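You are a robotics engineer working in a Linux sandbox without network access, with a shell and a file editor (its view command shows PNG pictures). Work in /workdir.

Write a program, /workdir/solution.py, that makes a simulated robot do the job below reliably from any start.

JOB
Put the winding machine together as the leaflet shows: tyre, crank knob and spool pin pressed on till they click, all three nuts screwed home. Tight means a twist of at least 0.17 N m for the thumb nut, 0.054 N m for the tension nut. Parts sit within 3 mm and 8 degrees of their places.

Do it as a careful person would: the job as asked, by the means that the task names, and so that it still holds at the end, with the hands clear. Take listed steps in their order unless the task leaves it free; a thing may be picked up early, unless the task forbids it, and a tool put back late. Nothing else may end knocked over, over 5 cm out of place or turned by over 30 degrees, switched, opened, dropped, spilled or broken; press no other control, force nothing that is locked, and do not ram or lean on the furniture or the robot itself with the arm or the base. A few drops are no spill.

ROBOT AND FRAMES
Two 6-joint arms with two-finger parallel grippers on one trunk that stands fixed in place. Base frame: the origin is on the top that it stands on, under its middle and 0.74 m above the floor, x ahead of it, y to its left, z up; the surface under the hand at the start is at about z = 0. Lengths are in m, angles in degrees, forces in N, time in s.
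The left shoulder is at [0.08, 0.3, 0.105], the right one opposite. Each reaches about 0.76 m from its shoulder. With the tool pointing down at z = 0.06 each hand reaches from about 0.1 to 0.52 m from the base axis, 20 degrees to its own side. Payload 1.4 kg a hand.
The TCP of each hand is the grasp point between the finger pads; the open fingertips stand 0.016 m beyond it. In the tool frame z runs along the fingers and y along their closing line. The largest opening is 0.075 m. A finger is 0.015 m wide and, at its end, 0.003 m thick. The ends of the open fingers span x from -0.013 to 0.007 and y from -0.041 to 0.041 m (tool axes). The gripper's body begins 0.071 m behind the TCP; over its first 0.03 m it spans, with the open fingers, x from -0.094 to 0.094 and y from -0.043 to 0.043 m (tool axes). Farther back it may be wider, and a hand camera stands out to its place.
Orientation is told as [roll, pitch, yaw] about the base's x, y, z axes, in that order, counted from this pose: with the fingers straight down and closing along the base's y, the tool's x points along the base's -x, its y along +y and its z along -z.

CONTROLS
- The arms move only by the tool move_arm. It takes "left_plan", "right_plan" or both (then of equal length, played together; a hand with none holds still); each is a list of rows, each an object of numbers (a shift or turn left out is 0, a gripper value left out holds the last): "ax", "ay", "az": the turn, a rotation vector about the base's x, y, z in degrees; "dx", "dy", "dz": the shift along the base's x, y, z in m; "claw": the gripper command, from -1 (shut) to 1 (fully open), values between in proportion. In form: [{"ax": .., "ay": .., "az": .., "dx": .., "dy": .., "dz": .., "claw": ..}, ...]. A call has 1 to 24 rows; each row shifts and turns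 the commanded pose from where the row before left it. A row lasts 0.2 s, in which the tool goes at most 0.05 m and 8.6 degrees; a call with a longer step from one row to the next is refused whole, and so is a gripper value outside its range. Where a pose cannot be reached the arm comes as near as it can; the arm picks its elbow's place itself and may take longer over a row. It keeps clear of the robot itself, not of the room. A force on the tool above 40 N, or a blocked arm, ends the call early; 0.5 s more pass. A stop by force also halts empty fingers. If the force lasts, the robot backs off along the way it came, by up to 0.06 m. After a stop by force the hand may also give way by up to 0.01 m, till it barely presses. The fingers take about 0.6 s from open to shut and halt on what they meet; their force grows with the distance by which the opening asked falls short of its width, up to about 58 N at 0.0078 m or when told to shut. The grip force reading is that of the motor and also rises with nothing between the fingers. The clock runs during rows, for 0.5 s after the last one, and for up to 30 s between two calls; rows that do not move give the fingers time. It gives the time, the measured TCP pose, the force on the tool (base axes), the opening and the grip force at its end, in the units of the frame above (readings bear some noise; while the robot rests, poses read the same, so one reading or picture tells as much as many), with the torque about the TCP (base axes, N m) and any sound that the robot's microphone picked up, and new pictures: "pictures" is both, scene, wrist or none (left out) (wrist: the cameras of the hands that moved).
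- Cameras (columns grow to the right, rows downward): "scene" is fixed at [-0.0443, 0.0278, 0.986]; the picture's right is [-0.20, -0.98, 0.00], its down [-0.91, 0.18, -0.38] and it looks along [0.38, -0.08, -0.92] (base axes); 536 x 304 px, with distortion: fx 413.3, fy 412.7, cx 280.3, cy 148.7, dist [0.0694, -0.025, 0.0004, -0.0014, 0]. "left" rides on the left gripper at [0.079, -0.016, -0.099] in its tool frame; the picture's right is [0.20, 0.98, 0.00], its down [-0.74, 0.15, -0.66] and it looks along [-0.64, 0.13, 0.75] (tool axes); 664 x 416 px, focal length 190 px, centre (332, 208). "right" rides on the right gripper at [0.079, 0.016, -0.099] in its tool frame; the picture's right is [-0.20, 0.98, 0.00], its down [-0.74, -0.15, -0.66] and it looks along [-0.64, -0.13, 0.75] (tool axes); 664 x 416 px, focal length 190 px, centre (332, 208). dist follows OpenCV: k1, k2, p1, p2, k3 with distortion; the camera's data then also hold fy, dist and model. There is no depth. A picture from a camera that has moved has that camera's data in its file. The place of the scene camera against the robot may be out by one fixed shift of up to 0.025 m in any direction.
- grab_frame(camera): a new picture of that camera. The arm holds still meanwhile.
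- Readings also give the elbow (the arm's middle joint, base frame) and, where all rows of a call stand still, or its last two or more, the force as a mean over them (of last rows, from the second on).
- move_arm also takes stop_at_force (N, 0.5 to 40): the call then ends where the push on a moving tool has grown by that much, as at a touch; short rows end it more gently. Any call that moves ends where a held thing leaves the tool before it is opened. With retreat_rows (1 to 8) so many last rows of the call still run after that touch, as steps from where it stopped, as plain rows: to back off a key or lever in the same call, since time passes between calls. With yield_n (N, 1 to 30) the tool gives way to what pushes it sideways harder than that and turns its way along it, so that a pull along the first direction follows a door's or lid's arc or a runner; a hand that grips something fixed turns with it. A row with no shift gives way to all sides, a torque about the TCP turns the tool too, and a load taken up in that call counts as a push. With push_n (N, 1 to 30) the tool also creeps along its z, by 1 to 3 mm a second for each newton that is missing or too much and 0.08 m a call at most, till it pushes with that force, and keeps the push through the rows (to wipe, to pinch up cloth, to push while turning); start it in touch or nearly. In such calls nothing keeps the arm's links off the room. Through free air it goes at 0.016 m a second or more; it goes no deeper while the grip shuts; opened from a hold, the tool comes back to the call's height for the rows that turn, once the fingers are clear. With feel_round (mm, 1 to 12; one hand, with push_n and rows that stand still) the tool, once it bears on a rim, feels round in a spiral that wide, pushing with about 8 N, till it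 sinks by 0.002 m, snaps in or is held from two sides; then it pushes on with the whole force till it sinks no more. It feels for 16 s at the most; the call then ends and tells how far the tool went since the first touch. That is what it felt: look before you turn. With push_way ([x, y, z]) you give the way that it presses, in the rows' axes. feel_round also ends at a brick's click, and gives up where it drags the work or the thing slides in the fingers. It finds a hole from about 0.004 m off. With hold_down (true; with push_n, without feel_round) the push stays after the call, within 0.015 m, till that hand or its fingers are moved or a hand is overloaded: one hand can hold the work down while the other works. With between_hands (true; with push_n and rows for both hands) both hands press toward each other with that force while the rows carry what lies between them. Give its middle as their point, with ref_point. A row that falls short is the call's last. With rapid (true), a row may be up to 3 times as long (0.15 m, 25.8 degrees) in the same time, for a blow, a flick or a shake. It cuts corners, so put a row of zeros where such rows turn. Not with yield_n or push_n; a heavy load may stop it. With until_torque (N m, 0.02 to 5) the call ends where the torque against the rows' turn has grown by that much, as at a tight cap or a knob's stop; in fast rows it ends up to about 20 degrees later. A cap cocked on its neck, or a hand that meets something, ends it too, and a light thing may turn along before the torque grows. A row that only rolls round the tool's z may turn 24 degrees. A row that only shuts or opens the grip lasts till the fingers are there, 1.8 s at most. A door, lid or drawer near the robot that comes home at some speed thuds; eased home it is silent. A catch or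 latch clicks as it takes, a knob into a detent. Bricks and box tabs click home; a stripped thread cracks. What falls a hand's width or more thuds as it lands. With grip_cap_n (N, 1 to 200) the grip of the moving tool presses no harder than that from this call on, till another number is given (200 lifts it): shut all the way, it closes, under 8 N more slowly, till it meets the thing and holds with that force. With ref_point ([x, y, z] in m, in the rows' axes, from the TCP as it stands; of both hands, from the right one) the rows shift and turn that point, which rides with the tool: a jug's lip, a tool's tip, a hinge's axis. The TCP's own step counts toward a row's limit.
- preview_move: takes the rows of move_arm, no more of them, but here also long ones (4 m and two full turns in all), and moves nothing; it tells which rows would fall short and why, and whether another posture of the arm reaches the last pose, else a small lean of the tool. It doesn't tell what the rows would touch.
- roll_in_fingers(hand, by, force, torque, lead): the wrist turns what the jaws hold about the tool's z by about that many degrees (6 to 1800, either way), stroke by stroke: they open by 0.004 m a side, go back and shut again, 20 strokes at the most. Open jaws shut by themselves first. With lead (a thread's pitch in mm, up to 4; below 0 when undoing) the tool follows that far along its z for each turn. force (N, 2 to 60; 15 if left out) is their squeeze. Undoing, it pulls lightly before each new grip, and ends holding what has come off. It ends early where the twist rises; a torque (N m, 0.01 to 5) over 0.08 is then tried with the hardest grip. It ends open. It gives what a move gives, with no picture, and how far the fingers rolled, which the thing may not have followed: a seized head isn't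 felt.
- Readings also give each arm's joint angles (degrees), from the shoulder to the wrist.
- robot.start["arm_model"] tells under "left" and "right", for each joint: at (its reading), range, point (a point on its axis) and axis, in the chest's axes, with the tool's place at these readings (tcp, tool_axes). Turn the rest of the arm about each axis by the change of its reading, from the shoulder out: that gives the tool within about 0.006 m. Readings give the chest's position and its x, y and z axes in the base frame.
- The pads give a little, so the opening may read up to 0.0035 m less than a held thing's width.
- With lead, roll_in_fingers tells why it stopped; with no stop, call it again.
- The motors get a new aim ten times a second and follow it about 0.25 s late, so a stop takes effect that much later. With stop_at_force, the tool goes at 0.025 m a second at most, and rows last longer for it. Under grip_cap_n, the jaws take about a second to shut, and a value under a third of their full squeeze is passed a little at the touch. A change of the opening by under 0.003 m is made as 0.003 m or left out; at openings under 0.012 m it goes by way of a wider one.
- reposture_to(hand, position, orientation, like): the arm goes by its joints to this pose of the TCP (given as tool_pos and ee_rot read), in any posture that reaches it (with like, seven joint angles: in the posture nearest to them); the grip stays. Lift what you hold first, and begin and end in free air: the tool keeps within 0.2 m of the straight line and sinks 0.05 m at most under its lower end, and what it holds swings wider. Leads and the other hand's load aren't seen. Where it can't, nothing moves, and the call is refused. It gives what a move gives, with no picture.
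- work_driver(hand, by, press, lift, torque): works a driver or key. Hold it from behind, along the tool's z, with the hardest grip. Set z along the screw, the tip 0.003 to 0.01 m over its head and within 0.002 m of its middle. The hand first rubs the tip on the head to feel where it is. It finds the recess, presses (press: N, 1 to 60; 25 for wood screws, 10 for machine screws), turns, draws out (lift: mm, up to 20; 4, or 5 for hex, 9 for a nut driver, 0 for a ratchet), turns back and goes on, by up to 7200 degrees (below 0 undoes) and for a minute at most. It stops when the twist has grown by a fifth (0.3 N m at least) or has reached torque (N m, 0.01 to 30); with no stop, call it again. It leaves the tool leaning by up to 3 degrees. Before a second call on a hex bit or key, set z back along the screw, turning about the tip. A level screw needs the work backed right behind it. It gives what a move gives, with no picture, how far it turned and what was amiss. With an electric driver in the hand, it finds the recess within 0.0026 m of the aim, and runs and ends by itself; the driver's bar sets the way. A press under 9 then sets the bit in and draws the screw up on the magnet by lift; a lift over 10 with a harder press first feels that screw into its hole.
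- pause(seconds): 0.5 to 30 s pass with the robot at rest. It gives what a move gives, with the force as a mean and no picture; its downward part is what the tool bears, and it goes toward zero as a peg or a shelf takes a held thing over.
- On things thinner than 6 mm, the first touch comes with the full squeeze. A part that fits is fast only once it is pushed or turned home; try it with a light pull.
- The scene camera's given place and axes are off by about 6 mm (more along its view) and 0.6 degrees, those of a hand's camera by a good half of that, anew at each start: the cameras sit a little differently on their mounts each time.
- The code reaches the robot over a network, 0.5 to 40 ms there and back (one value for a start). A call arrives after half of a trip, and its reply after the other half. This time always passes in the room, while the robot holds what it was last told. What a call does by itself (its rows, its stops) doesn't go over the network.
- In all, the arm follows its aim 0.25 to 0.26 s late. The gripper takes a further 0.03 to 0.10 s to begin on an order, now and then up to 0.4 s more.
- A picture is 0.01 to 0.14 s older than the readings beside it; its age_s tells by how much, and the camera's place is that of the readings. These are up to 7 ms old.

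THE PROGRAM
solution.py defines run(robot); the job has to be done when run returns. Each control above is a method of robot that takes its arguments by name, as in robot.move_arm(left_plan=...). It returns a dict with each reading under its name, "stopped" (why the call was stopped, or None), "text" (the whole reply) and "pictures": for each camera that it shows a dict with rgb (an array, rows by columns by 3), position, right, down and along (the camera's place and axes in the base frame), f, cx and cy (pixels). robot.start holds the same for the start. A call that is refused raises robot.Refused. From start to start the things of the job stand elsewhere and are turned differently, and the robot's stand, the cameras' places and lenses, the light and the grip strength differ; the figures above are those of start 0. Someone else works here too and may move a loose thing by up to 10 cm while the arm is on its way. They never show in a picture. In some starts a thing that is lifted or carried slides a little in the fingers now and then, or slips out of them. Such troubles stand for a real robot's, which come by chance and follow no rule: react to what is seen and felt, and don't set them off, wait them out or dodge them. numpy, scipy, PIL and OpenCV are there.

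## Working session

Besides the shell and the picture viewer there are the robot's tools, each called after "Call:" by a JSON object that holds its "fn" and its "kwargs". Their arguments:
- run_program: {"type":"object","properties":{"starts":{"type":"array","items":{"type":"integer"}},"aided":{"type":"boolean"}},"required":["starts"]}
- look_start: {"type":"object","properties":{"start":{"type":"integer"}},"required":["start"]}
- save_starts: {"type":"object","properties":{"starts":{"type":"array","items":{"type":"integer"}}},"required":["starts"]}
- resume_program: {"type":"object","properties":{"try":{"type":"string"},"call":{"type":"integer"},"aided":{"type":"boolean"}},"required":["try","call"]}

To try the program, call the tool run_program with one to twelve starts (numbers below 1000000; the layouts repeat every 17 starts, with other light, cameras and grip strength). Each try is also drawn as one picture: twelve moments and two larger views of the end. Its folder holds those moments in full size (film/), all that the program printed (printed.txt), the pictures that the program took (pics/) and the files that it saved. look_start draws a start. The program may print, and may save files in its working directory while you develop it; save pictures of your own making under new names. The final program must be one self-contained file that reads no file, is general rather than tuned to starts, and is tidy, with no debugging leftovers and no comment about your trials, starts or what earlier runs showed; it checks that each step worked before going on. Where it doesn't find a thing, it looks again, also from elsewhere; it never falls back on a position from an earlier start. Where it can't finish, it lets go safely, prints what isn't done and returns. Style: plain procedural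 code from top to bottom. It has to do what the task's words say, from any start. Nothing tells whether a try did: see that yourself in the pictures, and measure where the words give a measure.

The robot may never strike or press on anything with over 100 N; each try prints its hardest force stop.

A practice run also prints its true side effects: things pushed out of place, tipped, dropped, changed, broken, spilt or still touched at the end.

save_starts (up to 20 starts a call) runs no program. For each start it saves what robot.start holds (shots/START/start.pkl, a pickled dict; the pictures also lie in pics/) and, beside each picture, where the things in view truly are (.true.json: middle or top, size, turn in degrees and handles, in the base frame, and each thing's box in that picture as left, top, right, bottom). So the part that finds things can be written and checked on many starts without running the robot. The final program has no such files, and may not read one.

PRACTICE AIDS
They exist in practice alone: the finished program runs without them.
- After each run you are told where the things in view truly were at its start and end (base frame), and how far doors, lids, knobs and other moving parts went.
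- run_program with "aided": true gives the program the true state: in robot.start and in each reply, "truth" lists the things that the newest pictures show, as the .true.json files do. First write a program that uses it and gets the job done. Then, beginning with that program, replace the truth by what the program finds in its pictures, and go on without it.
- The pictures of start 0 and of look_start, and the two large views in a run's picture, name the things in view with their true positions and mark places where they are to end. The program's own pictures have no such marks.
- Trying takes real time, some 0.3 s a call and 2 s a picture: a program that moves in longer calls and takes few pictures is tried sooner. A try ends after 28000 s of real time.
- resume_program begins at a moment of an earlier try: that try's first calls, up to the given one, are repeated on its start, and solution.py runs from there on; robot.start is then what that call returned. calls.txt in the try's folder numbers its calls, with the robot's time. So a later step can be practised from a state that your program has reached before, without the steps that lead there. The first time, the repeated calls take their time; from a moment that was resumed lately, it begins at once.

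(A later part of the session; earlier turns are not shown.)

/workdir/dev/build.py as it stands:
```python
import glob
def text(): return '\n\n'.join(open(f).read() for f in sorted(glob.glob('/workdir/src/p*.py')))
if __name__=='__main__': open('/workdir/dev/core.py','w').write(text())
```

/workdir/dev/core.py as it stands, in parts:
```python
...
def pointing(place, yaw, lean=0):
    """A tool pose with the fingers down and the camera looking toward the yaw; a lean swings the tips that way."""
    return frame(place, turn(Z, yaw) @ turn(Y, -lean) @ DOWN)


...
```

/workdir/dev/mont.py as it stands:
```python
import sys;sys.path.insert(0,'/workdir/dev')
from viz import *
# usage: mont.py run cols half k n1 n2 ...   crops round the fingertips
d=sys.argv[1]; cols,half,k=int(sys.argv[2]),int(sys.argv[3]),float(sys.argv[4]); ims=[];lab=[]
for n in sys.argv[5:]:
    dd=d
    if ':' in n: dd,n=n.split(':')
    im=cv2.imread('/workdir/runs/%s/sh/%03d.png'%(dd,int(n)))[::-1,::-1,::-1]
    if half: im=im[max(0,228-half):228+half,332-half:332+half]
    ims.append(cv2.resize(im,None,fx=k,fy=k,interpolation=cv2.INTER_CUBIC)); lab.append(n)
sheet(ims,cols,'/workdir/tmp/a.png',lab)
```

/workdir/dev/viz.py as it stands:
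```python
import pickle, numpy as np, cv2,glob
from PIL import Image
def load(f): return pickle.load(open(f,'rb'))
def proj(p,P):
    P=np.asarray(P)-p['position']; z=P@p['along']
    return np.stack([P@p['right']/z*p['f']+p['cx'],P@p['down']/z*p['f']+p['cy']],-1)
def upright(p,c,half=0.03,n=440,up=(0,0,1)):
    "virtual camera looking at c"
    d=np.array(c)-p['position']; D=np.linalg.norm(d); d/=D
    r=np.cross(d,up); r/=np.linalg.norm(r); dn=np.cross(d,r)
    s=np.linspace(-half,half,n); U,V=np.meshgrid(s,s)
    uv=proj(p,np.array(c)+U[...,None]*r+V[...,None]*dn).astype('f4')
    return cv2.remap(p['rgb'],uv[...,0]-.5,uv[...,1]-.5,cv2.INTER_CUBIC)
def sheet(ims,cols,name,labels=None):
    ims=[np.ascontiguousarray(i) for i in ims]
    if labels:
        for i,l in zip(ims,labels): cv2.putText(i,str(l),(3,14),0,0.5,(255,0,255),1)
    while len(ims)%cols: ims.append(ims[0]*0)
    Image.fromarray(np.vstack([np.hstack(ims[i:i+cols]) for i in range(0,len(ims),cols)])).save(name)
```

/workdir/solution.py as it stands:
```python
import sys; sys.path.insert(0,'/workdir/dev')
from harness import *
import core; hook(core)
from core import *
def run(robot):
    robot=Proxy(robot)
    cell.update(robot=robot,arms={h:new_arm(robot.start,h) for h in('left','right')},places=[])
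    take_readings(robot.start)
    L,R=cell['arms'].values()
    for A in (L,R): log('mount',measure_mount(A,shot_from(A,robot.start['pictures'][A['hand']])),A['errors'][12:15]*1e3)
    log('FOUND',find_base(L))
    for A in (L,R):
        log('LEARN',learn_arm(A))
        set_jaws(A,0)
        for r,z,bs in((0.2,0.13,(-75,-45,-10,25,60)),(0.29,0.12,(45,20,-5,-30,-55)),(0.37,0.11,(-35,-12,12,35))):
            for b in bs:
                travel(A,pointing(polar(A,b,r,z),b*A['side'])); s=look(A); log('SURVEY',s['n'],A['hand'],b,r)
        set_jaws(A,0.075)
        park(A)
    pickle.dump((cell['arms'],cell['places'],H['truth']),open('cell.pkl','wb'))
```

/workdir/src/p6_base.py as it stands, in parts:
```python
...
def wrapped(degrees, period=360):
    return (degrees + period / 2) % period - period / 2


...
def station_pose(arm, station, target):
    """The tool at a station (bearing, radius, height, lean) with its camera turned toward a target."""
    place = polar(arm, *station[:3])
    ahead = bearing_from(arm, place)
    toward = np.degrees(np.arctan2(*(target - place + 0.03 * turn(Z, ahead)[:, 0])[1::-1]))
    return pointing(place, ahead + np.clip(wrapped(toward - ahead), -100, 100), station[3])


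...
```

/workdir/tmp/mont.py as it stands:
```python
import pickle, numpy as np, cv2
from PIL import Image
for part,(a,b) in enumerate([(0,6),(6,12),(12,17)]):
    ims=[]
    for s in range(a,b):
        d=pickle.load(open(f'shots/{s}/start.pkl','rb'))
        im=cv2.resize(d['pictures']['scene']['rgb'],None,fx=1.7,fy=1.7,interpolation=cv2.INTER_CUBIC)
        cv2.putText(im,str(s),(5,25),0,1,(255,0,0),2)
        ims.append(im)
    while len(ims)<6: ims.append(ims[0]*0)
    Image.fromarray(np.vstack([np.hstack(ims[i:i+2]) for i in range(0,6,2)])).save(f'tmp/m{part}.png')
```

Call:
{"fn": "run_program", "kwargs": {"starts": [0,3], "aided": true}}

```text
start 0: the program ran to its end; ended at 88 s after 104 calls; force stops 0; side effects: none; picture: runs/013_start0/film.png
truly, at the start (base frame, m): winding machine base middle [0.291, 0.002, 0.027], turned 171.0 degrees; winder spindle middle [0.354, 0.2, 0.029], turned -93.0 degrees; drive wheel middle [0.383, -0.184, 0.029], turned -102.0 degrees; spacer middle [0.492, -0.346, 0.008], turned 81.0 degrees; spacer middle [0.401, -0.282, 0.016], turned -31.0 degrees; bearing bar middle [0.449, -0.255, 0.017], turned -102.0 degrees; crank arm middle [0.305, -0.165, 0.016], turned -102.0 degrees; steel bobbin middle [0.165, 0.195, 0.006], turned -102.0 degrees; tension disc middle [0.36, 0.324, 0.016], turned -93.0 degrees; tension disc middle [0.357, 0.262, 0.016], turned -93.0 degrees; winder spool middle [0.404, 0.332, 0.028], turned 17.0 degrees; rubber tyre middle [0.29, 0.225, 0.011], turned -76.0 degrees; thumb nut middle [0.313, -0.301, 0.013], turned 9.0 degrees; thumb nut middle [0.342, -0.263, 0.013], turned 164.0 degrees; crank knob middle [0.159, 0.249, 0.008], turned 117.0 degrees;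 tension nut middle [0.403, 0.208, 0.013], turned -9.0 degrees
truly, at the end (base frame, m): winding machine base middle [0.291, 0.002, 0.027], turned 171.0 degrees; winder spindle middle [0.354, 0.2, 0.029], turned -93.0 degrees; drive wheel middle [0.383, -0.184, 0.029], turned -102.0 degrees; spacer middle [0.492, -0.346, 0.008], turned 81.0 degrees; spacer middle [0.401, -0.282, 0.016], turned -31.0 degrees; bearing bar middle [0.449, -0.255, 0.017], turned -102.0 degrees; crank arm middle [0.305, -0.165, 0.016], turned -102.0 degrees; steel bobbin middle [0.165, 0.195, 0.006], turned -102.0 degrees; tension disc middle [0.36, 0.324, 0.016], turned -93.0 degrees; tension disc middle [0.357, 0.262, 0.016], turned -93.0 degrees; winder spool middle [0.404, 0.332, 0.028], turned 17.0 degrees; rubber tyre middle [0.29, 0.225, 0.011], turned -76.0 degrees; thumb nut middle [0.313, -0.301, 0.013], turned 9.0 degrees; thumb nut middle [0.342, -0.263, 0.013], turned 164.0 degrees; crank knob middle [0.159, 0.249, 0.008], turned 117.0 degrees; tension nut middle [0.403, 0.208, 0.013], turned -9.0 degrees

start 3: the program ran to its end; ended at 88 s after 104 calls; force stops 0; side effects: none; picture: runs/013_start3/film.png
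truly, at the start (base frame, m): winding machine base middle [0.349, 0.076, 0.027], turned -6.0 degrees; winder spindle middle [0.153, 0.263, 0.023], turned -143.0 degrees; drive wheel middle [0.352, -0.135, 0.029], turned -90.0 degrees; spacer middle [0.301, -0.288, 0.016], turned 123.0 degrees; spacer middle [0.362, -0.224, 0.016], turned -111.0 degrees; bearing bar middle [0.432, -0.19, 0.017], turned -90.0 degrees; crank arm middle [0.272, -0.133, 0.016], turned -90.0 degrees; tension disc middle [0.347, 0.362, 0.016], turned -90.0 degrees; tension disc middle [0.347, 0.3, 0.016], turned -90.0 degrees; winder spool middle [0.426, 0.378, 0.028], turned 22.0 degrees; rubber tyre middle [0.301, 0.383, 0.011], turned -152.0 degrees; thumb nut middle [0.247, -0.286, 0.013], turned -27.0 degrees; thumb nut middle [0.214, -0.129, 0.007], turned 123.0 degrees; crank knob middle [0.278, 0.321, 0.014], turned 158.0 degrees; tension nut middle [0.448, 0.261, 0.013], turned -179.0 degrees; spool pin middle [0.322, 0.232, 0.013], turned -26.0 degrees
truly, at the end (base frame, m): winding machine base middle [0.349, 0.076, 0.027], turned -6.0 degrees; winder spindle middle [0.153, 0.263, 0.023], turned -143.0 degrees; drive wheel middle [0.352, -0.135, 0.029], turned -90.0 degrees; spacer middle [0.301, -0.288, 0.016], turned 123.0 degrees; spacer middle [0.362, -0.224, 0.016], turned -111.0 degrees; bearing bar middle [0.432, -0.19, 0.017], turned -90.0 degrees; crank arm middle [0.272, -0.133, 0.016], turned -90.0 degrees; steel bobbin middle [0.193, 0.352, 0.006], turned -100.0 degrees; tension disc middle [0.347, 0.362, 0.016], turned -90.0 degrees; tension disc middle [0.347, 0.3, 0.016], turned -90.0 degrees; winder spool middle [0.426, 0.378, 0.028], turned 22.0 degrees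; rubber tyre middle [0.301, 0.383, 0.011], turned -152.0 degrees; thumb nut middle [0.247, -0.286, 0.013], turned -27.0 degrees; thumb nut middle [0.214, -0.129, 0.007], turned 123.0 degrees; crank knob middle [0.278, 0.321, 0.014], turned 158.0 degrees; tension nut middle [0.448, 0.261, 0.013], turned -179.0 degrees
```

```bash
cd /workdir; grep -v '^  ' runs/013_start0/log.txt | grep -v SURVEY; grep -v '^  ' runs/013_start3/log.txt | grep -v SURVEY;  grep -h '^  #' runs/013_start0/log.txt | cut -c1-220 | awk 'length>110' | head; python dev/mont.py 013_start0 4 0 0.6 13 14 15 16 17 18 19 20 21 22 23 24 25 26
```

```text
mount 0.8119051881831585 [-1.1 -3.6  0.3]
mount 0.7157507545250014 [1.8 0.1 0.8]
way round [0.44, -0.03]
FOUND True
learn 0.7345602960357666 [-0.5  0.8  0.1  0.2  0.2  0. ]
learn 0.740649983182041 [ 0.9 -1.3  2.7 -0.2 -0.4  0.2]
learn 0.7717194705542629 [-1.6 -0.4 -0.5 -0.  -0.  -0.2]
learn 0.7035638352196211 [-1.  -1.4  3.1  0.  -0.  -0.6]
learn 0.7360257492217598 [-0.   0.6  0.6 -0.5 -0.1 -0.1]
learn 0.7129590311823855 [-0.9 -1.8 -0.6  0.2 -0.   0.1]
learn 0.6983275376243211 [ 0.1  1.5 -2.1  0.3  0.1  0. ]
learn 0.7612442543085639 [-0.1  0.8 -0.6  0.1  0.1  0.1]
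learn 0.7276846703647366 [-1.  -0.8  0.2 -0.2  0.1  0.1]
learn 0.778795089833186 [ 0.7  0.1  1.2 -0.2  0.1  0.2]
LEARN True
way round [0.0, 0.43]
learn 0.7447636682126954 [-6.  17.5 12.8  2.1 -2.5  1.4]
learn 0.7280021302082308 [ 1.3  4.8  4.7  0.9 -0.7 -0.7]
learn 0.7308716168172829 [-0.8  0.8  0.2  0.3  0.2  0. ]
learn 0.7385885773257153 [-0.7 -0.1  1.  -0.  -0.1  0.3]
learn 0.7038715824414142 [-0.4 -0.4 -0.4  0.2  0.5  0.1]
learn 0.7031527329783257 [ 2.8 -1.5  0.6 -0.4 -0.2 -0.2]
learn 0.8762195060938215 [ 0.7 -1.8 -2.7 -0.3  0.2 -0.1]
learn 0.903806165480026 [-0.4 -2.  -1.4 -0.2  0.2 -0.2]
learn 0.6850621246659941 [-0.5  0.5  1.   0.1  0.1  0. ]
learn 0.7520748229823623 [-0.7 -1.   1.   0.  -0.1 -0.2]
LEARN True
mount 0.8081677283918833 [-3.   0.6 -2.5]
mount 0.7749482153250566 [-4.2  3.4  2.7]
way round [0.01, 0.52]
FOUND True
learn 0.7540134093233625 [ 0.5  0.  -1.  -0.1  0.1 -0. ]
learn 0.49513301005628435 [-3.9 -6.7  1.7 -1.8 -1.6 -0.7]
learn 0.5073696919802747 [-0.9 -5.1 -2.3 -0.2  0.1 -0.2]
learn 0.6774434533856282 [-0.9 -2.2  5.   0.3  0.2 -0.1]
learn 0.7680974113262736 [0.3 0.9 0.4 0.6 0.  0.3]
learn 0.7400699166637965 [-1.8 -0.7 -2.7  0.6  0.1  0.1]
learn 0.8362501706285573 [-2.1  0.3 -1.6 -0.2  0.4  0.1]
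learn 0.7591379826329809 [-0.2  0.7  0.4  0.1  0.   0.1]
learn 0.722922803365664 [ 2.5  1.5  0.4  0.2 -0.4 -0.1]
learn 0.697012285492618 [ 0.7  0.7  2.1 -0.2  0.   0.1]
LEARN True
way round [0.02, 0.41]
learn 0.7241259909326144 [ 4.8 -1.5  2.   0.   0.4  0.8]
learn 0.7304529942120863 [-1.4  2.   3.2  0.4  0.  -0.2]
learn 0.7889079593860103 [ 0.   0.2 -0.9 -0.  -0.1 -0. ]
learn 0.7457456547737972 [-2.4 -0.5  3.3 -0.2  0.4  0.2]
learn 0.8059997884060202 [ 0.5 -1.7  1.   0.2 -0.2 -0. ]
learn 0.7652430297053174 [ 0.4 -0.2 -1.  -0.2  0.2  0.1]
learn 0.0 None
learn 0.0 None
learn 0.7517616538574788 [-0.3  0.2  0.8  0.2 -0.1 -0.1]
learn 0.0 None
LEARN True
  #62 t53.7 r  n4 d[  78.  -132.4   19.5] -> p[ 381.2 -171.6  134.9] F[ 1  0 -1] T[-0.02, -0.06, -0.04] w75.1 g0  
  #64 t55.2 r  n4 d[-55.1 -76.3  91. ] -> p[ 326.5 -247.6  225.3] F[ 0  1 -1] T[-0.02, -0.04, -0.06] w75.1 g0  
  #81 t70.7 r  n5 d[ -15.3 -130.5   -1. ] -> p[ 256.1 -386.6  132.7] F[ 2 -1  2] T[0.04, 0.04, 0.06] w0.0 g41  
  #97 t82.1 r  n4 d[  65.3 -138.9   -4. ] -> p[ 433.3 -209.1  112.4] F[-8 -2 -2] T[0.02, -0.03, -0.03] w0.0 g42  
  #99 t83.5 r  n4 d[   3.5 -159.7   -1.1] -> p[ 434.9 -369.9  110.3] F[-8  1 -3] T[-0.04, -0.07, -0.01] w0.0 g42  
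  #101 t85.0 r  n4 d[ -56.3 -140.9    0.3] -> p[ 379.4 -510.5  109.6] F[ 0  0 -1] T[-0.02, -0.02, 0.03] w0.0 g41  
```

View /workdir/tmp/a.png

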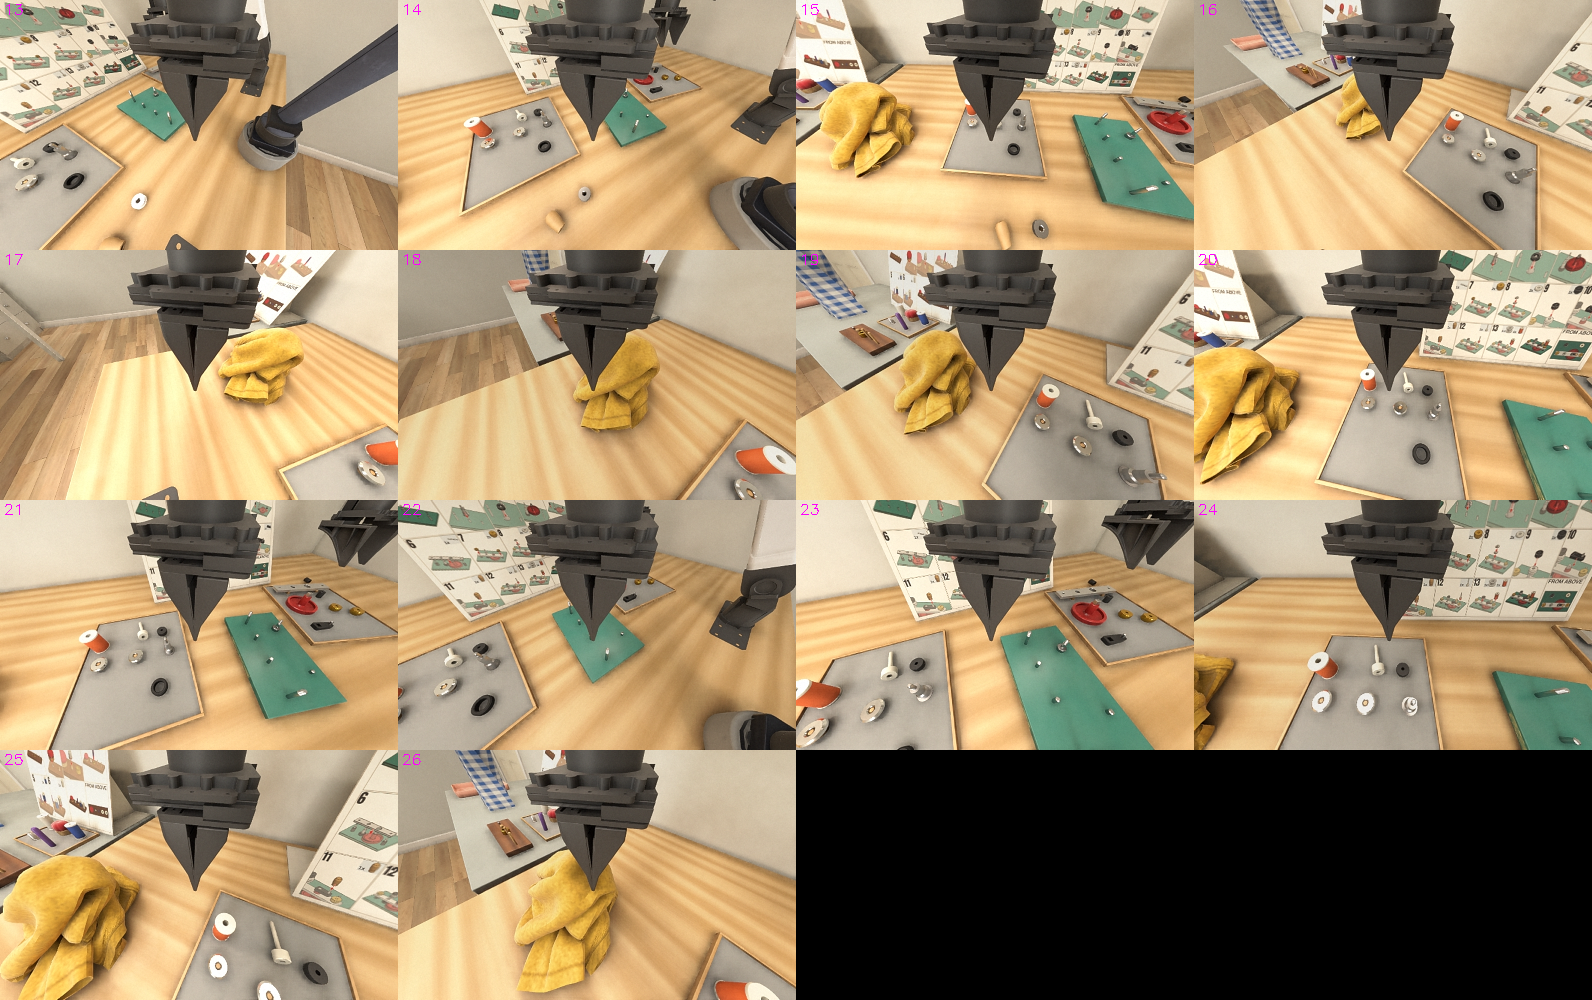

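```bash
cd /workdir; python - <<'E'
import re
s=open('src/p6_base.py').read()
s=s.replace('''    """The tool at a station (bearing, radius, height, lean) with its camera turned toward a target."""''','''    """The tool at a station (bearing, radius, height, lean), turned so that a target shows beside the fingers."""''')
s=s.replace("    return pointing(place, ahead + np.clip(wrapped(toward - ahead), -100, 100), station[3])","""    aside = np.clip(250 * (np.linalg.norm((target - place)[:2]) - 0.06), 0, 40) * (1 if station[0] % 2 else -1)
    return pointing(place, ahead + np.clip(wrapped(toward + aside - ahead), -100, 100), station[3])""")
open('src/p6_base.py','w').write(s)
s=open('solution.py').read()
s=s.replace("((0.2,0.13,(-75,-45,-10,25,60)),(0.29,0.12,(45,20,-5,-30,-55)),(0.37,0.11,(-35,-12,12,35)))","((0.17,0.13,(-70,-35,0,35)),(0.28,0.13,(25,0,-25,-50)),(0.36,0.115,(-35,-15,0,15)))")
open('solution.py','w').write(s)
E
python dev/build.py
```

```text
(no output)
```

Call:
{"fn": "run_program", "kwargs": {"starts": [1,2,4,5,6,7,8,9,10,11,12,13], "aided": true}}

```text
start 1: the program ran to its end; ended at 84 s after 96 calls; force stops 0; side effects: none; picture: runs/014_start1/film.png
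truly, at the start (base frame, m): winding machine base middle [0.333, 0.016, 0.027], turned 153.0 degrees; winder spindle middle [0.136, 0.261, 0.023], turned -90.0 degrees; drive wheel middle [0.332, -0.206, 0.029], turned -79.0 degrees; spacer middle [0.241, -0.274, 0.016], turned 22.0 degrees; spacer middle [0.318, -0.301, 0.016], turned 65.0 degrees; bearing bar middle [0.421, -0.245, 0.017], turned -79.0 degrees; crank arm middle [0.249, -0.229, 0.016], turned 6.0 degrees; steel bobbin middle [0.26, 0.316, 0.012], turned 114.0 degrees; tension disc middle [0.364, 0.32, 0.016], turned -92.0 degrees; tension disc middle [0.361, 0.258, 0.016], turned -92.0 degrees; winder spool middle [0.41, 0.327, 0.028], turned 173.0 degrees; rubber tyre middle [0.349, 0.212, 0.011], turned 35.0 degrees; thumb nut middle [0.472, -0.257, 0.009], turned 28.0 degrees; thumb nut middle [0.37, -0.281, 0.013], turned -160.0 degrees; crank knob middle [0.323, 0.293, 0.014], turned 63.0 degrees; tension nut middle [0.456, 0.246, 0.013], turned 136.0 degrees
truly, at the end (base frame, m): winding machine base middle [0.333, 0.016, 0.027], turned 153.0 degrees; winder spindle middle [0.136, 0.261, 0.023], turned -90.0 degrees; drive wheel middle [0.332, -0.206, 0.029], turned -79.0 degrees; spacer middle [0.241, -0.274, 0.016], turned 22.0 degrees; spacer middle [0.318, -0.301, 0.016], turned 65.0 degrees; bearing bar middle [0.421, -0.245, 0.017], turned -79.0 degrees; crank arm middle [0.249, -0.229, 0.016], turned 6.0 degrees; steel bobbin middle [0.26, 0.316, 0.012], turned 114.0 degrees; tension disc middle [0.364, 0.32, 0.016], turned -92.0 degrees; tension disc middle [0.361, 0.258, 0.016], turned -92.0 degrees; winder spool middle [0.41, 0.327, 0.028], turned 173.0 degrees; rubber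 tyre middle [0.349, 0.212, 0.011], turned 35.0 degrees; thumb nut middle [0.472, -0.257, 0.009], turned 28.0 degrees; thumb nut middle [0.37, -0.281, 0.013], turned -160.0 degrees; crank knob middle [0.323, 0.293, 0.014], turned 63.0 degrees; tension nut middle [0.456, 0.246, 0.013], turned 136.0 degrees

start 2: the program ran to its end; ended at 91 s after 96 calls; force stops 0; side effects: none; picture: runs/014_start2/film.png
truly, at the start (base frame, m): winding machine base middle [0.353, 0.118, 0.027], turned -107.0 degrees; winder spindle middle [0.193, 0.433, 0.023], turned -122.0 degrees; drive wheel middle [0.348, -0.087, 0.029], turned -87.0 degrees; spacer middle [0.452, -0.281, 0.008], turned 11.0 degrees; spacer middle [0.382, -0.223, 0.016], turned -66.0 degrees; bearing bar middle [0.431, -0.138, 0.017], turned -87.0 degrees; crank arm middle [0.268, -0.089, 0.016], turned -87.0 degrees; steel bobbin middle [0.171, 0.385, 0.006], turned -118.0 degrees; tension disc middle [0.351, 0.417, 0.016], turned -90.0 degrees; tension disc middle [0.351, 0.355, 0.016], turned -90.0 degrees; winder spool middle [0.425, 0.426, 0.028], turned -101.0 degrees; rubber tyre middle [0.306, 0.31, 0.011], turned -64.0 degrees; thumb nut middle [0.256, -0.229, 0.013], turned -116.0 degrees; thumb nut middle [0.315, -0.221, 0.013], turned 149.0 degrees; crank knob middle [0.201, 0.34, 0.008], turned 153.0 degrees; tension nut middle [0.393, 0.287, 0.013], turned 57.0 degrees
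truly, at the end (base frame, m): winding machine base middle [0.353, 0.118, 0.027], turned -107.0 degrees; winder spindle middle [0.193, 0.433, 0.023], turned -122.0 degrees; drive wheel middle [0.348, -0.087, 0.029], turned -87.0 degrees; spacer middle [0.452, -0.281, 0.008], turned 11.0 degrees; spacer middle [0.382, -0.223, 0.016], turned -66.0 degrees; bearing bar middle [0.431, -0.138, 0.017], turned -87.0 degrees; crank arm middle [0.268, -0.089, 0.016], turned -87.0 degrees; steel bobbin middle [0.171, 0.385, 0.006], turned -118.0 degrees; tension disc middle [0.351, 0.417, 0.016], turned -90.0 degrees; tension disc middle [0.351, 0.355, 0.016], turned -90.0 degrees; winder spool middle [0.425, 0.426, 0.028], turned -101.0 degrees; rubber tyre middle [0.306, 0.31, 0.011], turned -64.0 degrees; thumb nut middle [0.256, -0.229, 0.013], turned -116.0 degrees; thumb nut middle [0.315, -0.221, 0.013], turned 149.0 degrees; crank knob middle [0.201, 0.34, 0.008], turned 153.0 degrees; tension nut middle [0.393, 0.287, 0.013], turned 57.0 degrees

start 4: the program ran to its end; ended at 88 s after 96 calls; force stops 0; side effects: none; picture: runs/014_start4/film.png
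truly, at the start (base frame, m): winding machine base middle [0.366, 0.12, 0.027], turned -176.0 degrees; winder spindle middle [0.304, 0.426, 0.029], turned -67.0 degrees; drive wheel middle [0.352, -0.09, 0.029], turned -90.0 degrees; spacer middle [0.215, -0.146, 0.01], turned 45.0 degrees; spacer middle [0.285, -0.095, 0.016], turned -141.0 degrees; bearing bar middle [0.432, -0.145, 0.017], turned -90.0 degrees; crank arm middle [0.24, -0.227, 0.016], turned 94.0 degrees; steel bobbin middle [0.186, 0.39, 0.006], turned 91.0 degrees; tension disc middle [0.354, 0.405, 0.016], turned -92.0 degrees; tension disc middle [0.352, 0.343, 0.016], turned -92.0 degrees; winder spool middle [0.247, 0.267, 0.028], turned 96.0 degrees; rubber tyre middle [0.296, 0.29, 0.011], turned 7.0 degrees; thumb nut middle [0.328, -0.169, 0.013], turned -98.0 degrees; thumb nut middle [0.311, -0.228, 0.013], turned -123.0 degrees; crank knob middle [0.296, 0.331, 0.014], turned -148.0 degrees; tension nut middle [0.453, 0.301, 0.013], turned -129.0 degrees
truly, at the end (base frame, m): winding machine base middle [0.366, 0.12, 0.027], turned -176.0 degrees; winder spindle middle [0.304, 0.426, 0.029], turned -67.0 degrees; drive wheel middle [0.352, -0.09, 0.029], turned -90.0 degrees; spacer middle [0.215, -0.146, 0.01], turned 45.0 degrees; spacer middle [0.285, -0.095, 0.016], turned -141.0 degrees; bearing bar middle [0.432, -0.145, 0.017], turned -90.0 degrees; crank arm middle [0.24, -0.227, 0.016], turned 94.0 degrees; steel bobbin middle [0.186, 0.39, 0.006], turned 91.0 degrees; tension disc middle [0.354, 0.405, 0.016], turned -92.0 degrees; tension disc middle [0.352, 0.343, 0.016], turned -92.0 degrees; winder spool middle [0.247, 0.267, 0.028], turned 96.0 degrees; rubber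 tyre middle [0.296, 0.29, 0.011], turned 7.0 degrees; thumb nut middle [0.328, -0.169, 0.013], turned -98.0 degrees; thumb nut middle [0.311, -0.228, 0.013], turned -123.0 degrees; crank knob middle [0.296, 0.331, 0.014], turned -148.0 degrees; tension nut middle [0.453, 0.301, 0.013], turned -129.0 degrees

start 5: the program ran to its end; ended at 84 s after 96 calls; force stops 0; side effects: none; picture: runs/014_start5/film.png
truly, at the start (base frame, m): winding machine base middle [0.289, -0.004, 0.027], turned 1.0 degrees; winder spindle middle [0.267, 0.238, 0.029], turned 157.0 degrees; drive wheel middle [0.344, -0.18, 0.029], turned -87.0 degrees; spacer middle [0.339, -0.293, 0.016], turned 83.0 degrees; spacer middle [0.262, -0.321, 0.016], turned 92.0 degrees; bearing bar middle [0.427, -0.23, 0.017], turned -87.0 degrees; crank arm middle [0.264, -0.182, 0.016], turned -87.0 degrees; steel bobbin middle [0.309, 0.251, 0.012], turned -163.0 degrees; tension disc middle [0.347, 0.312, 0.016], turned -90.0 degrees; tension disc middle [0.347, 0.25, 0.016], turned -90.0 degrees; winder spool middle [0.403, 0.311, 0.028], turned 162.0 degrees; rubber tyre middle [0.14, 0.257, 0.005], turned -83.0 degrees; thumb nut middle [0.279, -0.259, 0.013], turned -87.0 degrees; thumb nut middle [0.313, -0.331, 0.013], turned -6.0 degrees; crank knob middle [0.264, 0.312, 0.014], turned 144.0 degrees; tension nut middle [0.437, 0.198, 0.013], turned -73.0 degrees
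truly, at the end (base frame, m): winding machine base middle [0.289, -0.004, 0.027], turned 1.0 degrees; winder spindle middle [0.267, 0.238, 0.029], turned 157.0 degrees; drive wheel middle [0.344, -0.18, 0.029], turned -87.0 degrees; spacer middle [0.339, -0.293, 0.016], turned 83.0 degrees; spacer middle [0.262, -0.321, 0.016], turned 92.0 degrees; bearing bar middle [0.427, -0.23, 0.017], turned -87.0 degrees; crank arm middle [0.264, -0.182, 0.016], turned -87.0 degrees; steel bobbin middle [0.309, 0.251, 0.012], turned -163.0 degrees; tension disc middle [0.347, 0.312, 0.016], turned -90.0 degrees; tension disc middle [0.347, 0.25, 0.016], turned -90.0 degrees; winder spool middle [0.403, 0.311, 0.028], turned 162.0 degrees; rubber tyre middle [0.14, 0.257, 0.005], turned -83.0 degrees; thumb nut middle [0.279, -0.259, 0.013], turned -87.0 degrees; thumb nut middle [0.313, -0.331, 0.013], turned -6.0 degrees; crank knob middle [0.264, 0.312, 0.014], turned 144.0 degrees; tension nut middle [0.437, 0.198, 0.013], turned -73.0 degrees

start 6: the program ran to its end; ended at 89 s after 96 calls; force stops 0; side effects: none; picture: runs/014_start6/film.png
truly, at the start (base frame, m): winding machine base middle [0.389, 0.024, 0.027], turned 16.0 degrees; winder spindle middle [0.365, 0.186, 0.029], turned -88.0 degrees; drive wheel middle [0.321, -0.214, 0.029], turned -85.0 degrees; spacer middle [0.233, -0.201, 0.016], turned -23.0 degrees; spacer middle [0.364, -0.123, 0.01], turned -156.0 degrees; bearing bar middle [0.406, -0.263, 0.017], turned -85.0 degrees; crank arm middle [0.35, -0.334, 0.016], turned 30.0 degrees; steel bobbin middle [0.275, 0.24, 0.012], turned 71.0 degrees; tension disc middle [0.361, 0.31, 0.016], turned -88.0 degrees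; tension disc middle [0.363, 0.248, 0.016], turned -88.0 degrees; winder spool middle [0.439, 0.313, 0.028], turned -88.0 degrees; rubber tyre middle [0.151, 0.247, 0.005], turned -173.0 degrees; thumb nut middle [0.474, -0.283, 0.007], turned -81.0 degrees; thumb nut middle [0.255, -0.331, 0.013], turned -50.0 degrees; crank knob middle [0.163, 0.32, 0.008], turned -168.0 degrees; tension nut middle [0.271, 0.172, 0.013], turned 61.0 degrees
truly, at the end (base frame, m): winding machine base middle [0.389, 0.024, 0.027], turned 16.0 degrees; winder spindle middle [0.365, 0.186, 0.029], turned -88.0 degrees; drive wheel middle [0.321, -0.214, 0.029], turned -85.0 degrees; spacer middle [0.233, -0.201, 0.016], turned -23.0 degrees; spacer middle [0.364, -0.123, 0.01], turned -156.0 degrees; bearing bar middle [0.406, -0.263, 0.017], turned -85.0 degrees; crank arm middle [0.35, -0.334, 0.016], turned 30.0 degrees; steel bobbin middle [0.275, 0.24, 0.012], turned 71.0 degrees; tension disc middle [0.361, 0.31, 0.016], turned -88.0 degrees; tension disc middle [0.363, 0.248, 0.016], turned -88.0 degrees; winder spool middle [0.439, 0.313, 0.028], turned -88.0 degrees; rubber tyre middle [0.151, 0.247, 0.005], turned -173.0 degrees; thumb nut middle [0.474, -0.283, 0.007], turned -81.0 degrees; thumb nut middle [0.255, -0.331, 0.013], turned -50.0 degrees; crank knob middle [0.163, 0.32, 0.008], turned -168.0 degrees; tension nut middle [0.271, 0.172, 0.013], turned 61.0 degrees

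start 7: the program ran to its end; ended at 86 s after 96 calls; force stops 0; side effects: none; picture: runs/014_start7/film.png
truly, at the start (base frame, m): winding machine base middle [0.292, -0.023, 0.027], turned -177.0 degrees; winder spindle middle [0.305, 0.144, 0.029], turned 110.0 degrees; drive wheel middle [0.378, -0.229, 0.029], turned -108.0 degrees; spacer middle [0.302, -0.244, 0.016], turned -40.0 degrees; spacer middle [0.256, -0.3, 0.016], turned 84.0 degrees; bearing bar middle [0.45, -0.282, 0.017], turned -97.0 degrees; crank arm middle [0.366, -0.359, 0.016], turned 167.0 degrees; steel bobbin middle [0.185, 0.244, 0.006], turned -53.0 degrees; tension disc middle [0.352, 0.259, 0.016], turned -90.0 degrees; tension disc middle [0.352, 0.197, 0.016], turned -90.0 degrees; winder spool middle [0.435, 0.132, 0.028], turned -180.0 degrees; rubber tyre middle [0.157, 0.17, 0.005], turned 138.0 degrees; thumb nut middle [0.235, -0.249, 0.007], turned -141.0 degrees; thumb nut middle [0.252, -0.352, 0.013], turned 11.0 degrees; crank knob middle [0.255, 0.188, 0.014], turned -121.0 degrees; tension nut middle [0.397, 0.174, 0.013], turned 65.0 degrees
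truly, at the end (base frame, m): winding machine base middle [0.292, -0.023, 0.027], turned -177.0 degrees; winder spindle middle [0.305, 0.144, 0.029], turned 110.0 degrees; drive wheel middle [0.378, -0.229, 0.029], turned -108.0 degrees; spacer middle [0.302, -0.244, 0.016], turned -40.0 degrees; spacer middle [0.256, -0.3, 0.016], turned 84.0 degrees; bearing bar middle [0.45, -0.282, 0.017], turned -97.0 degrees; crank arm middle [0.366, -0.359, 0.016], turned 167.0 degrees; steel bobbin middle [0.185, 0.244, 0.006], turned -53.0 degrees; tension disc middle [0.352, 0.259, 0.016], turned -90.0 degrees; tension disc middle [0.352, 0.197, 0.016], turned -90.0 degrees; winder spool middle [0.435, 0.132, 0.028], turned -180.0 degrees; rubber tyre middle [0.157, 0.17, 0.005], turned 138.0 degrees; thumb nut middle [0.235, -0.249, 0.007], turned -141.0 degrees; thumb nut middle [0.252, -0.352, 0.013], turned 11.0 degrees; crank knob middle [0.255, 0.188, 0.014], turned -121.0 degrees; tension nut middle [0.397, 0.174, 0.013], turned 65.0 degrees

start 8: the program ran to its end; ended at 86 s after 96 calls; force stops 0; side effects: none; picture: runs/014_start8/film.png
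truly, at the start (base frame, m): winding machine base middle [0.291, 0.011, 0.027], turned -124.0 degrees; winder spindle middle [0.277, 0.334, 0.029], turned -25.0 degrees; drive wheel middle [0.322, -0.196, 0.029], turned -87.0 degrees; spacer middle [0.252, -0.325, 0.016], turned -175.0 degrees; spacer middle [0.219, -0.253, 0.016], turned -96.0 degrees; bearing bar middle [0.405, -0.247, 0.017], turned -87.0 degrees; crank arm middle [0.242, -0.197, 0.016], turned -87.0 degrees; steel bobbin middle [0.26, 0.273, 0.012], turned 96.0 degrees; tension disc middle [0.347, 0.312, 0.016], turned -90.0 degrees; tension disc middle [0.347, 0.25, 0.016], turned -90.0 degrees; winder spool middle [0.433, 0.249, 0.028], turned -134.0 degrees; rubber tyre middle [0.245, 0.212, 0.011], turned -176.0 degrees; thumb nut middle [0.256, -0.274, 0.013], turned -87.0 degrees; thumb nut middle [0.352, -0.314, 0.013], turned -169.0 degrees; crank knob middle [0.173, 0.21, 0.008], turned -160.0 degrees; tension nut middle [0.377, 0.196, 0.013], turned 171.0 degrees
truly, at the end (base frame, m): winding machine base middle [0.291, 0.011, 0.027], turned -124.0 degrees; winder spindle middle [0.277, 0.334, 0.029], turned -25.0 degrees; drive wheel middle [0.322, -0.196, 0.029], turned -87.0 degrees; spacer middle [0.252, -0.325, 0.016], turned -175.0 degrees; spacer middle [0.219, -0.253, 0.016], turned -96.0 degrees; bearing bar middle [0.405, -0.247, 0.017], turned -87.0 degrees; crank arm middle [0.242, -0.197, 0.016], turned -87.0 degrees; steel bobbin middle [0.26, 0.273, 0.012], turned 96.0 degrees; tension disc middle [0.347, 0.312, 0.016], turned -90.0 degrees; tension disc middle [0.347, 0.25, 0.016], turned -90.0 degrees; winder spool middle [0.433, 0.249, 0.028], turned -134.0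 degrees; rubber tyre middle [0.245, 0.212, 0.011], turned -176.0 degrees; thumb nut middle [0.256, -0.274, 0.013], turned -87.0 degrees; thumb nut middle [0.352, -0.314, 0.013], turned -169.0 degrees; crank knob middle [0.173, 0.21, 0.008], turned -160.0 degrees; tension nut middle [0.377, 0.196, 0.013], turned 171.0 degrees

start 9: the program ran to its end; ended at 86 s after 96 calls; force stops 0; side effects: none; picture: runs/014_start9/film.png
truly, at the start (base frame, m): winding machine base middle [0.299, 0.013, 0.027], turned 150.0 degrees; winder spindle middle [0.361, 0.185, 0.029], turned -87.0 degrees; drive wheel middle [0.337, -0.168, 0.029], turned 55.0 degrees; spacer middle [0.322, -0.259, 0.016], turned -5.0 degrees; spacer middle [0.386, -0.278, 0.016], turned 104.0 degrees; bearing bar middle [0.432, -0.231, 0.017], turned -86.0 degrees; crank arm middle [0.248, -0.209, 0.016], turned -58.0 degrees; steel bobbin middle [0.139, 0.244, 0.006], turned -136.0 degrees; tension disc middle [0.355, 0.309, 0.016], turned -87.0 degrees; tension disc middle [0.358, 0.247, 0.016], turned -87.0 degrees; winder spool middle [0.454, 0.324, 0.028], turned 118.0 degrees; rubber tyre middle [0.136, 0.199, 0.005], turned 87.0 degrees; thumb nut middle [0.284, -0.262, 0.013], turned -86.0 degrees; thumb nut middle [0.294, -0.309, 0.013], turned -33.0 degrees; crank knob middle [0.172, 0.31, 0.008], turned 136.0 degrees; tension nut middle [0.266, 0.159, 0.013], turned 24.0 degrees
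truly, at the end (base frame, m): winding machine base middle [0.299, 0.013, 0.027], turned 150.0 degrees; winder spindle middle [0.361, 0.185, 0.029], turned -87.0 degrees; drive wheel middle [0.337, -0.168, 0.029], turned 55.0 degrees; spacer middle [0.322, -0.259, 0.016], turned -5.0 degrees; spacer middle [0.386, -0.278, 0.016], turned 104.0 degrees; bearing bar middle [0.432, -0.231, 0.017], turned -86.0 degrees; crank arm middle [0.248, -0.209, 0.016], turned -58.0 degrees; steel bobbin middle [0.139, 0.244, 0.006], turned -136.0 degrees; tension disc middle [0.355, 0.309, 0.016], turned -87.0 degrees; tension disc middle [0.358, 0.247, 0.016], turned -87.0 degrees; winder spool middle [0.454, 0.324, 0.028], turned 118.0 degrees; rubber tyre middle [0.136, 0.199, 0.005], turned 87.0 degrees; thumb nut middle [0.284, -0.262, 0.013], turned -86.0 degrees; thumb nut middle [0.294, -0.309, 0.013], turned -33.0 degrees; crank knob middle [0.172, 0.31, 0.008], turned 136.0 degrees; tension nut middle [0.266, 0.159, 0.013], turned 24.0 degrees

start 10: the program ran to its end; ended at 93 s after 96 calls; force stops 0; side effects: none; picture: runs/014_start10/film.png
truly, at the start (base frame, m): winding machine base middle [0.285, 0.134, 0.027], turned 10.0 degrees; winder spindle middle [0.151, 0.301, 0.023], turned -145.0 degrees; drive wheel middle [0.37, -0.125, 0.029], turned -100.0 degrees; spacer middle [0.28, -0.252, 0.016], turned -117.0 degrees; spacer middle [0.309, -0.095, 0.016], turned -99.0 degrees; bearing bar middle [0.44, -0.193, 0.017], turned -100.0 degrees; crank arm middle [0.289, -0.155, 0.016], turned -93.0 degrees; steel bobbin middle [0.254, 0.4, 0.012], turned 45.0 degrees; tension disc middle [0.356, 0.399, 0.016], turned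 -92.0 degrees; tension disc middle [0.355, 0.337, 0.016], turned -92.0 degrees; winder spool middle [0.434, 0.381, 0.028], turned 20.0 degrees; rubber tyre middle [0.196, 0.407, 0.005], turned 99.0 degrees; thumb nut middle [0.218, -0.202, 0.007], turned -23.0 degrees; thumb nut middle [0.324, -0.202, 0.013], turned 65.0 degrees; crank knob middle [0.302, 0.415, 0.014], turned 31.0 degrees; tension nut middle [0.397, 0.258, 0.013], turned -27.0 degrees
truly, at the end (base frame, m): winding machine base middle [0.285, 0.134, 0.027], turned 10.0 degrees; winder spindle middle [0.151, 0.301, 0.023], turned -145.0 degrees; drive wheel middle [0.37, -0.125, 0.029], turned -100.0 degrees; spacer middle [0.28, -0.252, 0.016], turned -117.0 degrees; spacer middle [0.309, -0.095, 0.016], turned -99.0 degrees; bearing bar middle [0.44, -0.193, 0.017], turned -100.0 degrees; crank arm middle [0.289, -0.155, 0.016], turned -93.0 degrees; steel bobbin middle [0.254, 0.4, 0.012], turned 45.0 degrees; tension disc middle [0.356, 0.399, 0.016], turned -92.0 degrees; tension disc middle [0.355, 0.337, 0.016], turned -92.0 degrees; winder spool middle [0.434, 0.381, 0.028], turned 20.0 degrees; rubber tyre middle [0.196, 0.407, 0.005], turned 99.0 degrees; thumb nut middle [0.218, -0.202, 0.007], turned -23.0 degrees; thumb nut middle [0.324, -0.202, 0.013], turned 65.0 degrees; crank knob middle [0.302, 0.415, 0.014], turned 31.0 degrees; tension nut middle [0.397, 0.258, 0.013], turned -27.0 degrees

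start 11: the program ran to its end; ended at 87 s after 96 calls; force stops 0; side effects: none; picture: runs/014_start11/film.png
truly, at the start (base frame, m): winding machine base middle [0.341, 0.016, 0.027], turned 24.0 degrees; winder spindle middle [0.216, 0.329, 0.023], turned -155.0 degrees; drive wheel middle [0.34, -0.201, 0.029], turned -83.0 degrees; spacer middle [0.253, -0.324, 0.016], turned -8.0 degrees; spacer middle [0.423, -0.391, 0.008], turned 15.0 degrees; bearing bar middle [0.426, -0.246, 0.017], turned -83.0 degrees; crank arm middle [0.238, -0.214, 0.016], turned 67.0 degrees; steel bobbin middle [0.249, 0.27, 0.012], turned -41.0 degrees; tension disc middle [0.347, 0.312, 0.016], turned -90.0 degrees; tension disc middle [0.347, 0.25, 0.016], turned -90.0 degrees; winder spool middle [0.392, 0.31, 0.028], turned -180.0 degrees; rubber tyre middle [0.114, 0.194, 0.005], turned -54.0 degrees; thumb nut middle [0.383, -0.282, 0.013], turned 30.0 degrees; thumb nut middle [0.333, -0.336, 0.013], turned -142.0 degrees; crank knob middle [0.303, 0.272, 0.014], turned 63.0 degrees; tension nut middle [0.399, 0.255, 0.013], turned -88.0 degrees
truly, at the end (base frame, m): winding machine base middle [0.341, 0.016, 0.027], turned 24.0 degrees; winder spindle middle [0.216, 0.329, 0.023], turned -155.0 degrees; drive wheel middle [0.34, -0.201, 0.029], turned -83.0 degrees; spacer middle [0.253, -0.324, 0.016], turned -8.0 degrees; spacer middle [0.423, -0.391, 0.008], turned 15.0 degrees; bearing bar middle [0.426, -0.246, 0.017], turned -83.0 degrees; crank arm middle [0.238, -0.214, 0.016], turned 67.0 degrees; steel bobbin middle [0.249, 0.27, 0.012], turned -41.0 degrees; tension disc middle [0.347, 0.312, 0.016], turned -90.0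 degrees; tension disc middle [0.347, 0.25, 0.016], turned -90.0 degrees; winder spool middle [0.392, 0.31, 0.028], turned -180.0 degrees; thumb nut middle [0.383, -0.282, 0.013], turned 30.0 degrees; thumb nut middle [0.333, -0.336, 0.013], turned -142.0 degrees; crank knob middle [0.303, 0.272, 0.014], turned 63.0 degrees; tension nut middle [0.399, 0.255, 0.013], turned -88.0 degrees; spool pin middle [0.424, 0.241, 0.013], turned 151.0 degrees

start 12: the program ran to its end; ended at 85 s after 96 calls; force stops 0; side effects: none; picture: runs/014_start12/film.png
truly, at the start (base frame, m): winding machine base middle [0.298, 0.096, 0.027], turned -95.0 degrees; winder spindle middle [0.247, 0.302, 0.029], turned -146.0 degrees; drive wheel middle [0.352, -0.09, 0.029], turned -90.0 degrees; spacer middle [0.32, -0.209, 0.016], turned 144.0 degrees; spacer middle [0.377, -0.269, 0.01], turned -80.0 degrees; bearing bar middle [0.432, -0.145, 0.017], turned -90.0 degrees; crank arm middle [0.367, -0.205, 0.016], turned 112.0 degrees; steel bobbin middle [0.262, 0.371, 0.012], turned -19.0 degrees; tension disc middle [0.347, 0.412, 0.016], turned -90.0 degrees; tension disc middle [0.347, 0.35, 0.016], turned -90.0 degrees; winder spool middle [0.431, 0.427, 0.028], turned 46.0 degrees; rubber tyre middle [0.295, 0.298, 0.011], turned -100.0 degrees; thumb nut middle [0.248, -0.169, 0.013], turned 24.0 degrees; thumb nut middle [0.315, -0.159, 0.013], turned -4.0 degrees; crank knob middle [0.166, 0.352, 0.008], turned 17.0 degrees; tension nut middle [0.479, 0.29, 0.01], turned 103.0 degrees
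truly, at the end (base frame, m): winding machine base middle [0.298, 0.096, 0.027], turned -95.0 degrees; winder spindle middle [0.247, 0.302, 0.029], turned -146.0 degrees; drive wheel middle [0.352, -0.09, 0.029], turned -90.0 degrees; spacer middle [0.32, -0.209, 0.016], turned 144.0 degrees; spacer middle [0.377, -0.269, 0.01], turned -80.0 degrees; bearing bar middle [0.432, -0.145, 0.017], turned -90.0 degrees; crank arm middle [0.367, -0.205, 0.016], turned 112.0 degrees; steel bobbin middle [0.262, 0.371, 0.012], turned -19.0 degrees; tension disc middle [0.347, 0.412, 0.016], turned -90.0 degrees; tension disc middle [0.347, 0.35, 0.016], turned -90.0 degrees; winder spool middle [0.431, 0.427, 0.028], turned 46.0 degrees; rubber tyre middle [0.295, 0.298, 0.011], turned -100.0 degrees; thumb nut middle [0.248, -0.169, 0.013], turned 24.0 degrees; thumb nut middle [0.315, -0.159, 0.013], turned -4.0 degrees; crank knob middle [0.166, 0.352, 0.008], turned 17.0 degrees; tension nut middle [0.479, 0.29, 0.01], turned 103.0 degrees

start 13: the program ran to its end; ended at 86 s after 96 calls; force stops 0; side effects: none; picture: runs/014_start13/film.png
truly, at the start (base frame, m): winding machine base middle [0.342, -0.028, 0.027], turned 160.0 degrees; winder spindle middle [0.357, 0.144, 0.029], turned -175.0 degrees; drive wheel middle [0.356, -0.218, 0.029], turned -88.0 degrees; spacer middle [0.336, -0.287, 0.016], turned -178.0 degrees; spacer middle [0.251, -0.37, 0.016], turned -155.0 degrees; bearing bar middle [0.438, -0.27, 0.017], turned -88.0 degrees; steel bobbin middle [0.159, 0.285, 0.006], turned -44.0 degrees; tension disc middle [0.353, 0.276, 0.016], turned -92.0 degrees; tension disc middle [0.35, 0.214, 0.016], turned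 -92.0 degrees; winder spool middle [0.45, 0.289, 0.028], turned -174.0 degrees; rubber tyre middle [0.31, 0.161, 0.011], turned -119.0 degrees; thumb nut middle [0.289, -0.296, 0.013], turned -88.0 degrees; thumb nut middle [0.352, -0.325, 0.013], turned 140.0 degrees; crank knob middle [0.22, 0.23, 0.008], turned 163.0 degrees; tension nut middle [0.449, 0.218, 0.013], turned 136.0 degrees; spool pin middle [0.397, 0.261, 0.013], turned -48.0 degrees
truly, at the end (base frame, m): winding machine base middle [0.342, -0.028, 0.027], turned 160.0 degrees; winder spindle middle [0.357, 0.144, 0.029], turned -175.0 degrees; drive wheel middle [0.356, -0.218, 0.029], turned -88.0 degrees; spacer middle [0.336, -0.287, 0.016], turned -178.0 degrees; spacer middle [0.251, -0.37, 0.016], turned -155.0 degrees; bearing bar middle [0.438, -0.27, 0.017], turned -88.0 degrees; crank arm middle [0.276, -0.219, 0.016], turned -88.0 degrees; steel bobbin middle [0.159, 0.285, 0.006], turned -44.0 degrees; tension disc middle [0.353, 0.276, 0.016], turned -92.0 degrees; tension disc middle [0.35, 0.214, 0.016], turned -92.0 degrees; winder spool middle [0.45, 0.289, 0.028], turned -174.0 degrees; rubber tyre middle [0.31, 0.161, 0.011], turned -119.0 degrees; thumb nut middle [0.289, -0.296, 0.013], turned -88.0 degrees; thumb nut middle [0.352, -0.325, 0.013], turned 140.0 degrees; crank knob middle [0.22, 0.23, 0.008], turned 163.0 degrees; tension nut middle [0.449, 0.218, 0.013], turned 136.0 degrees
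```

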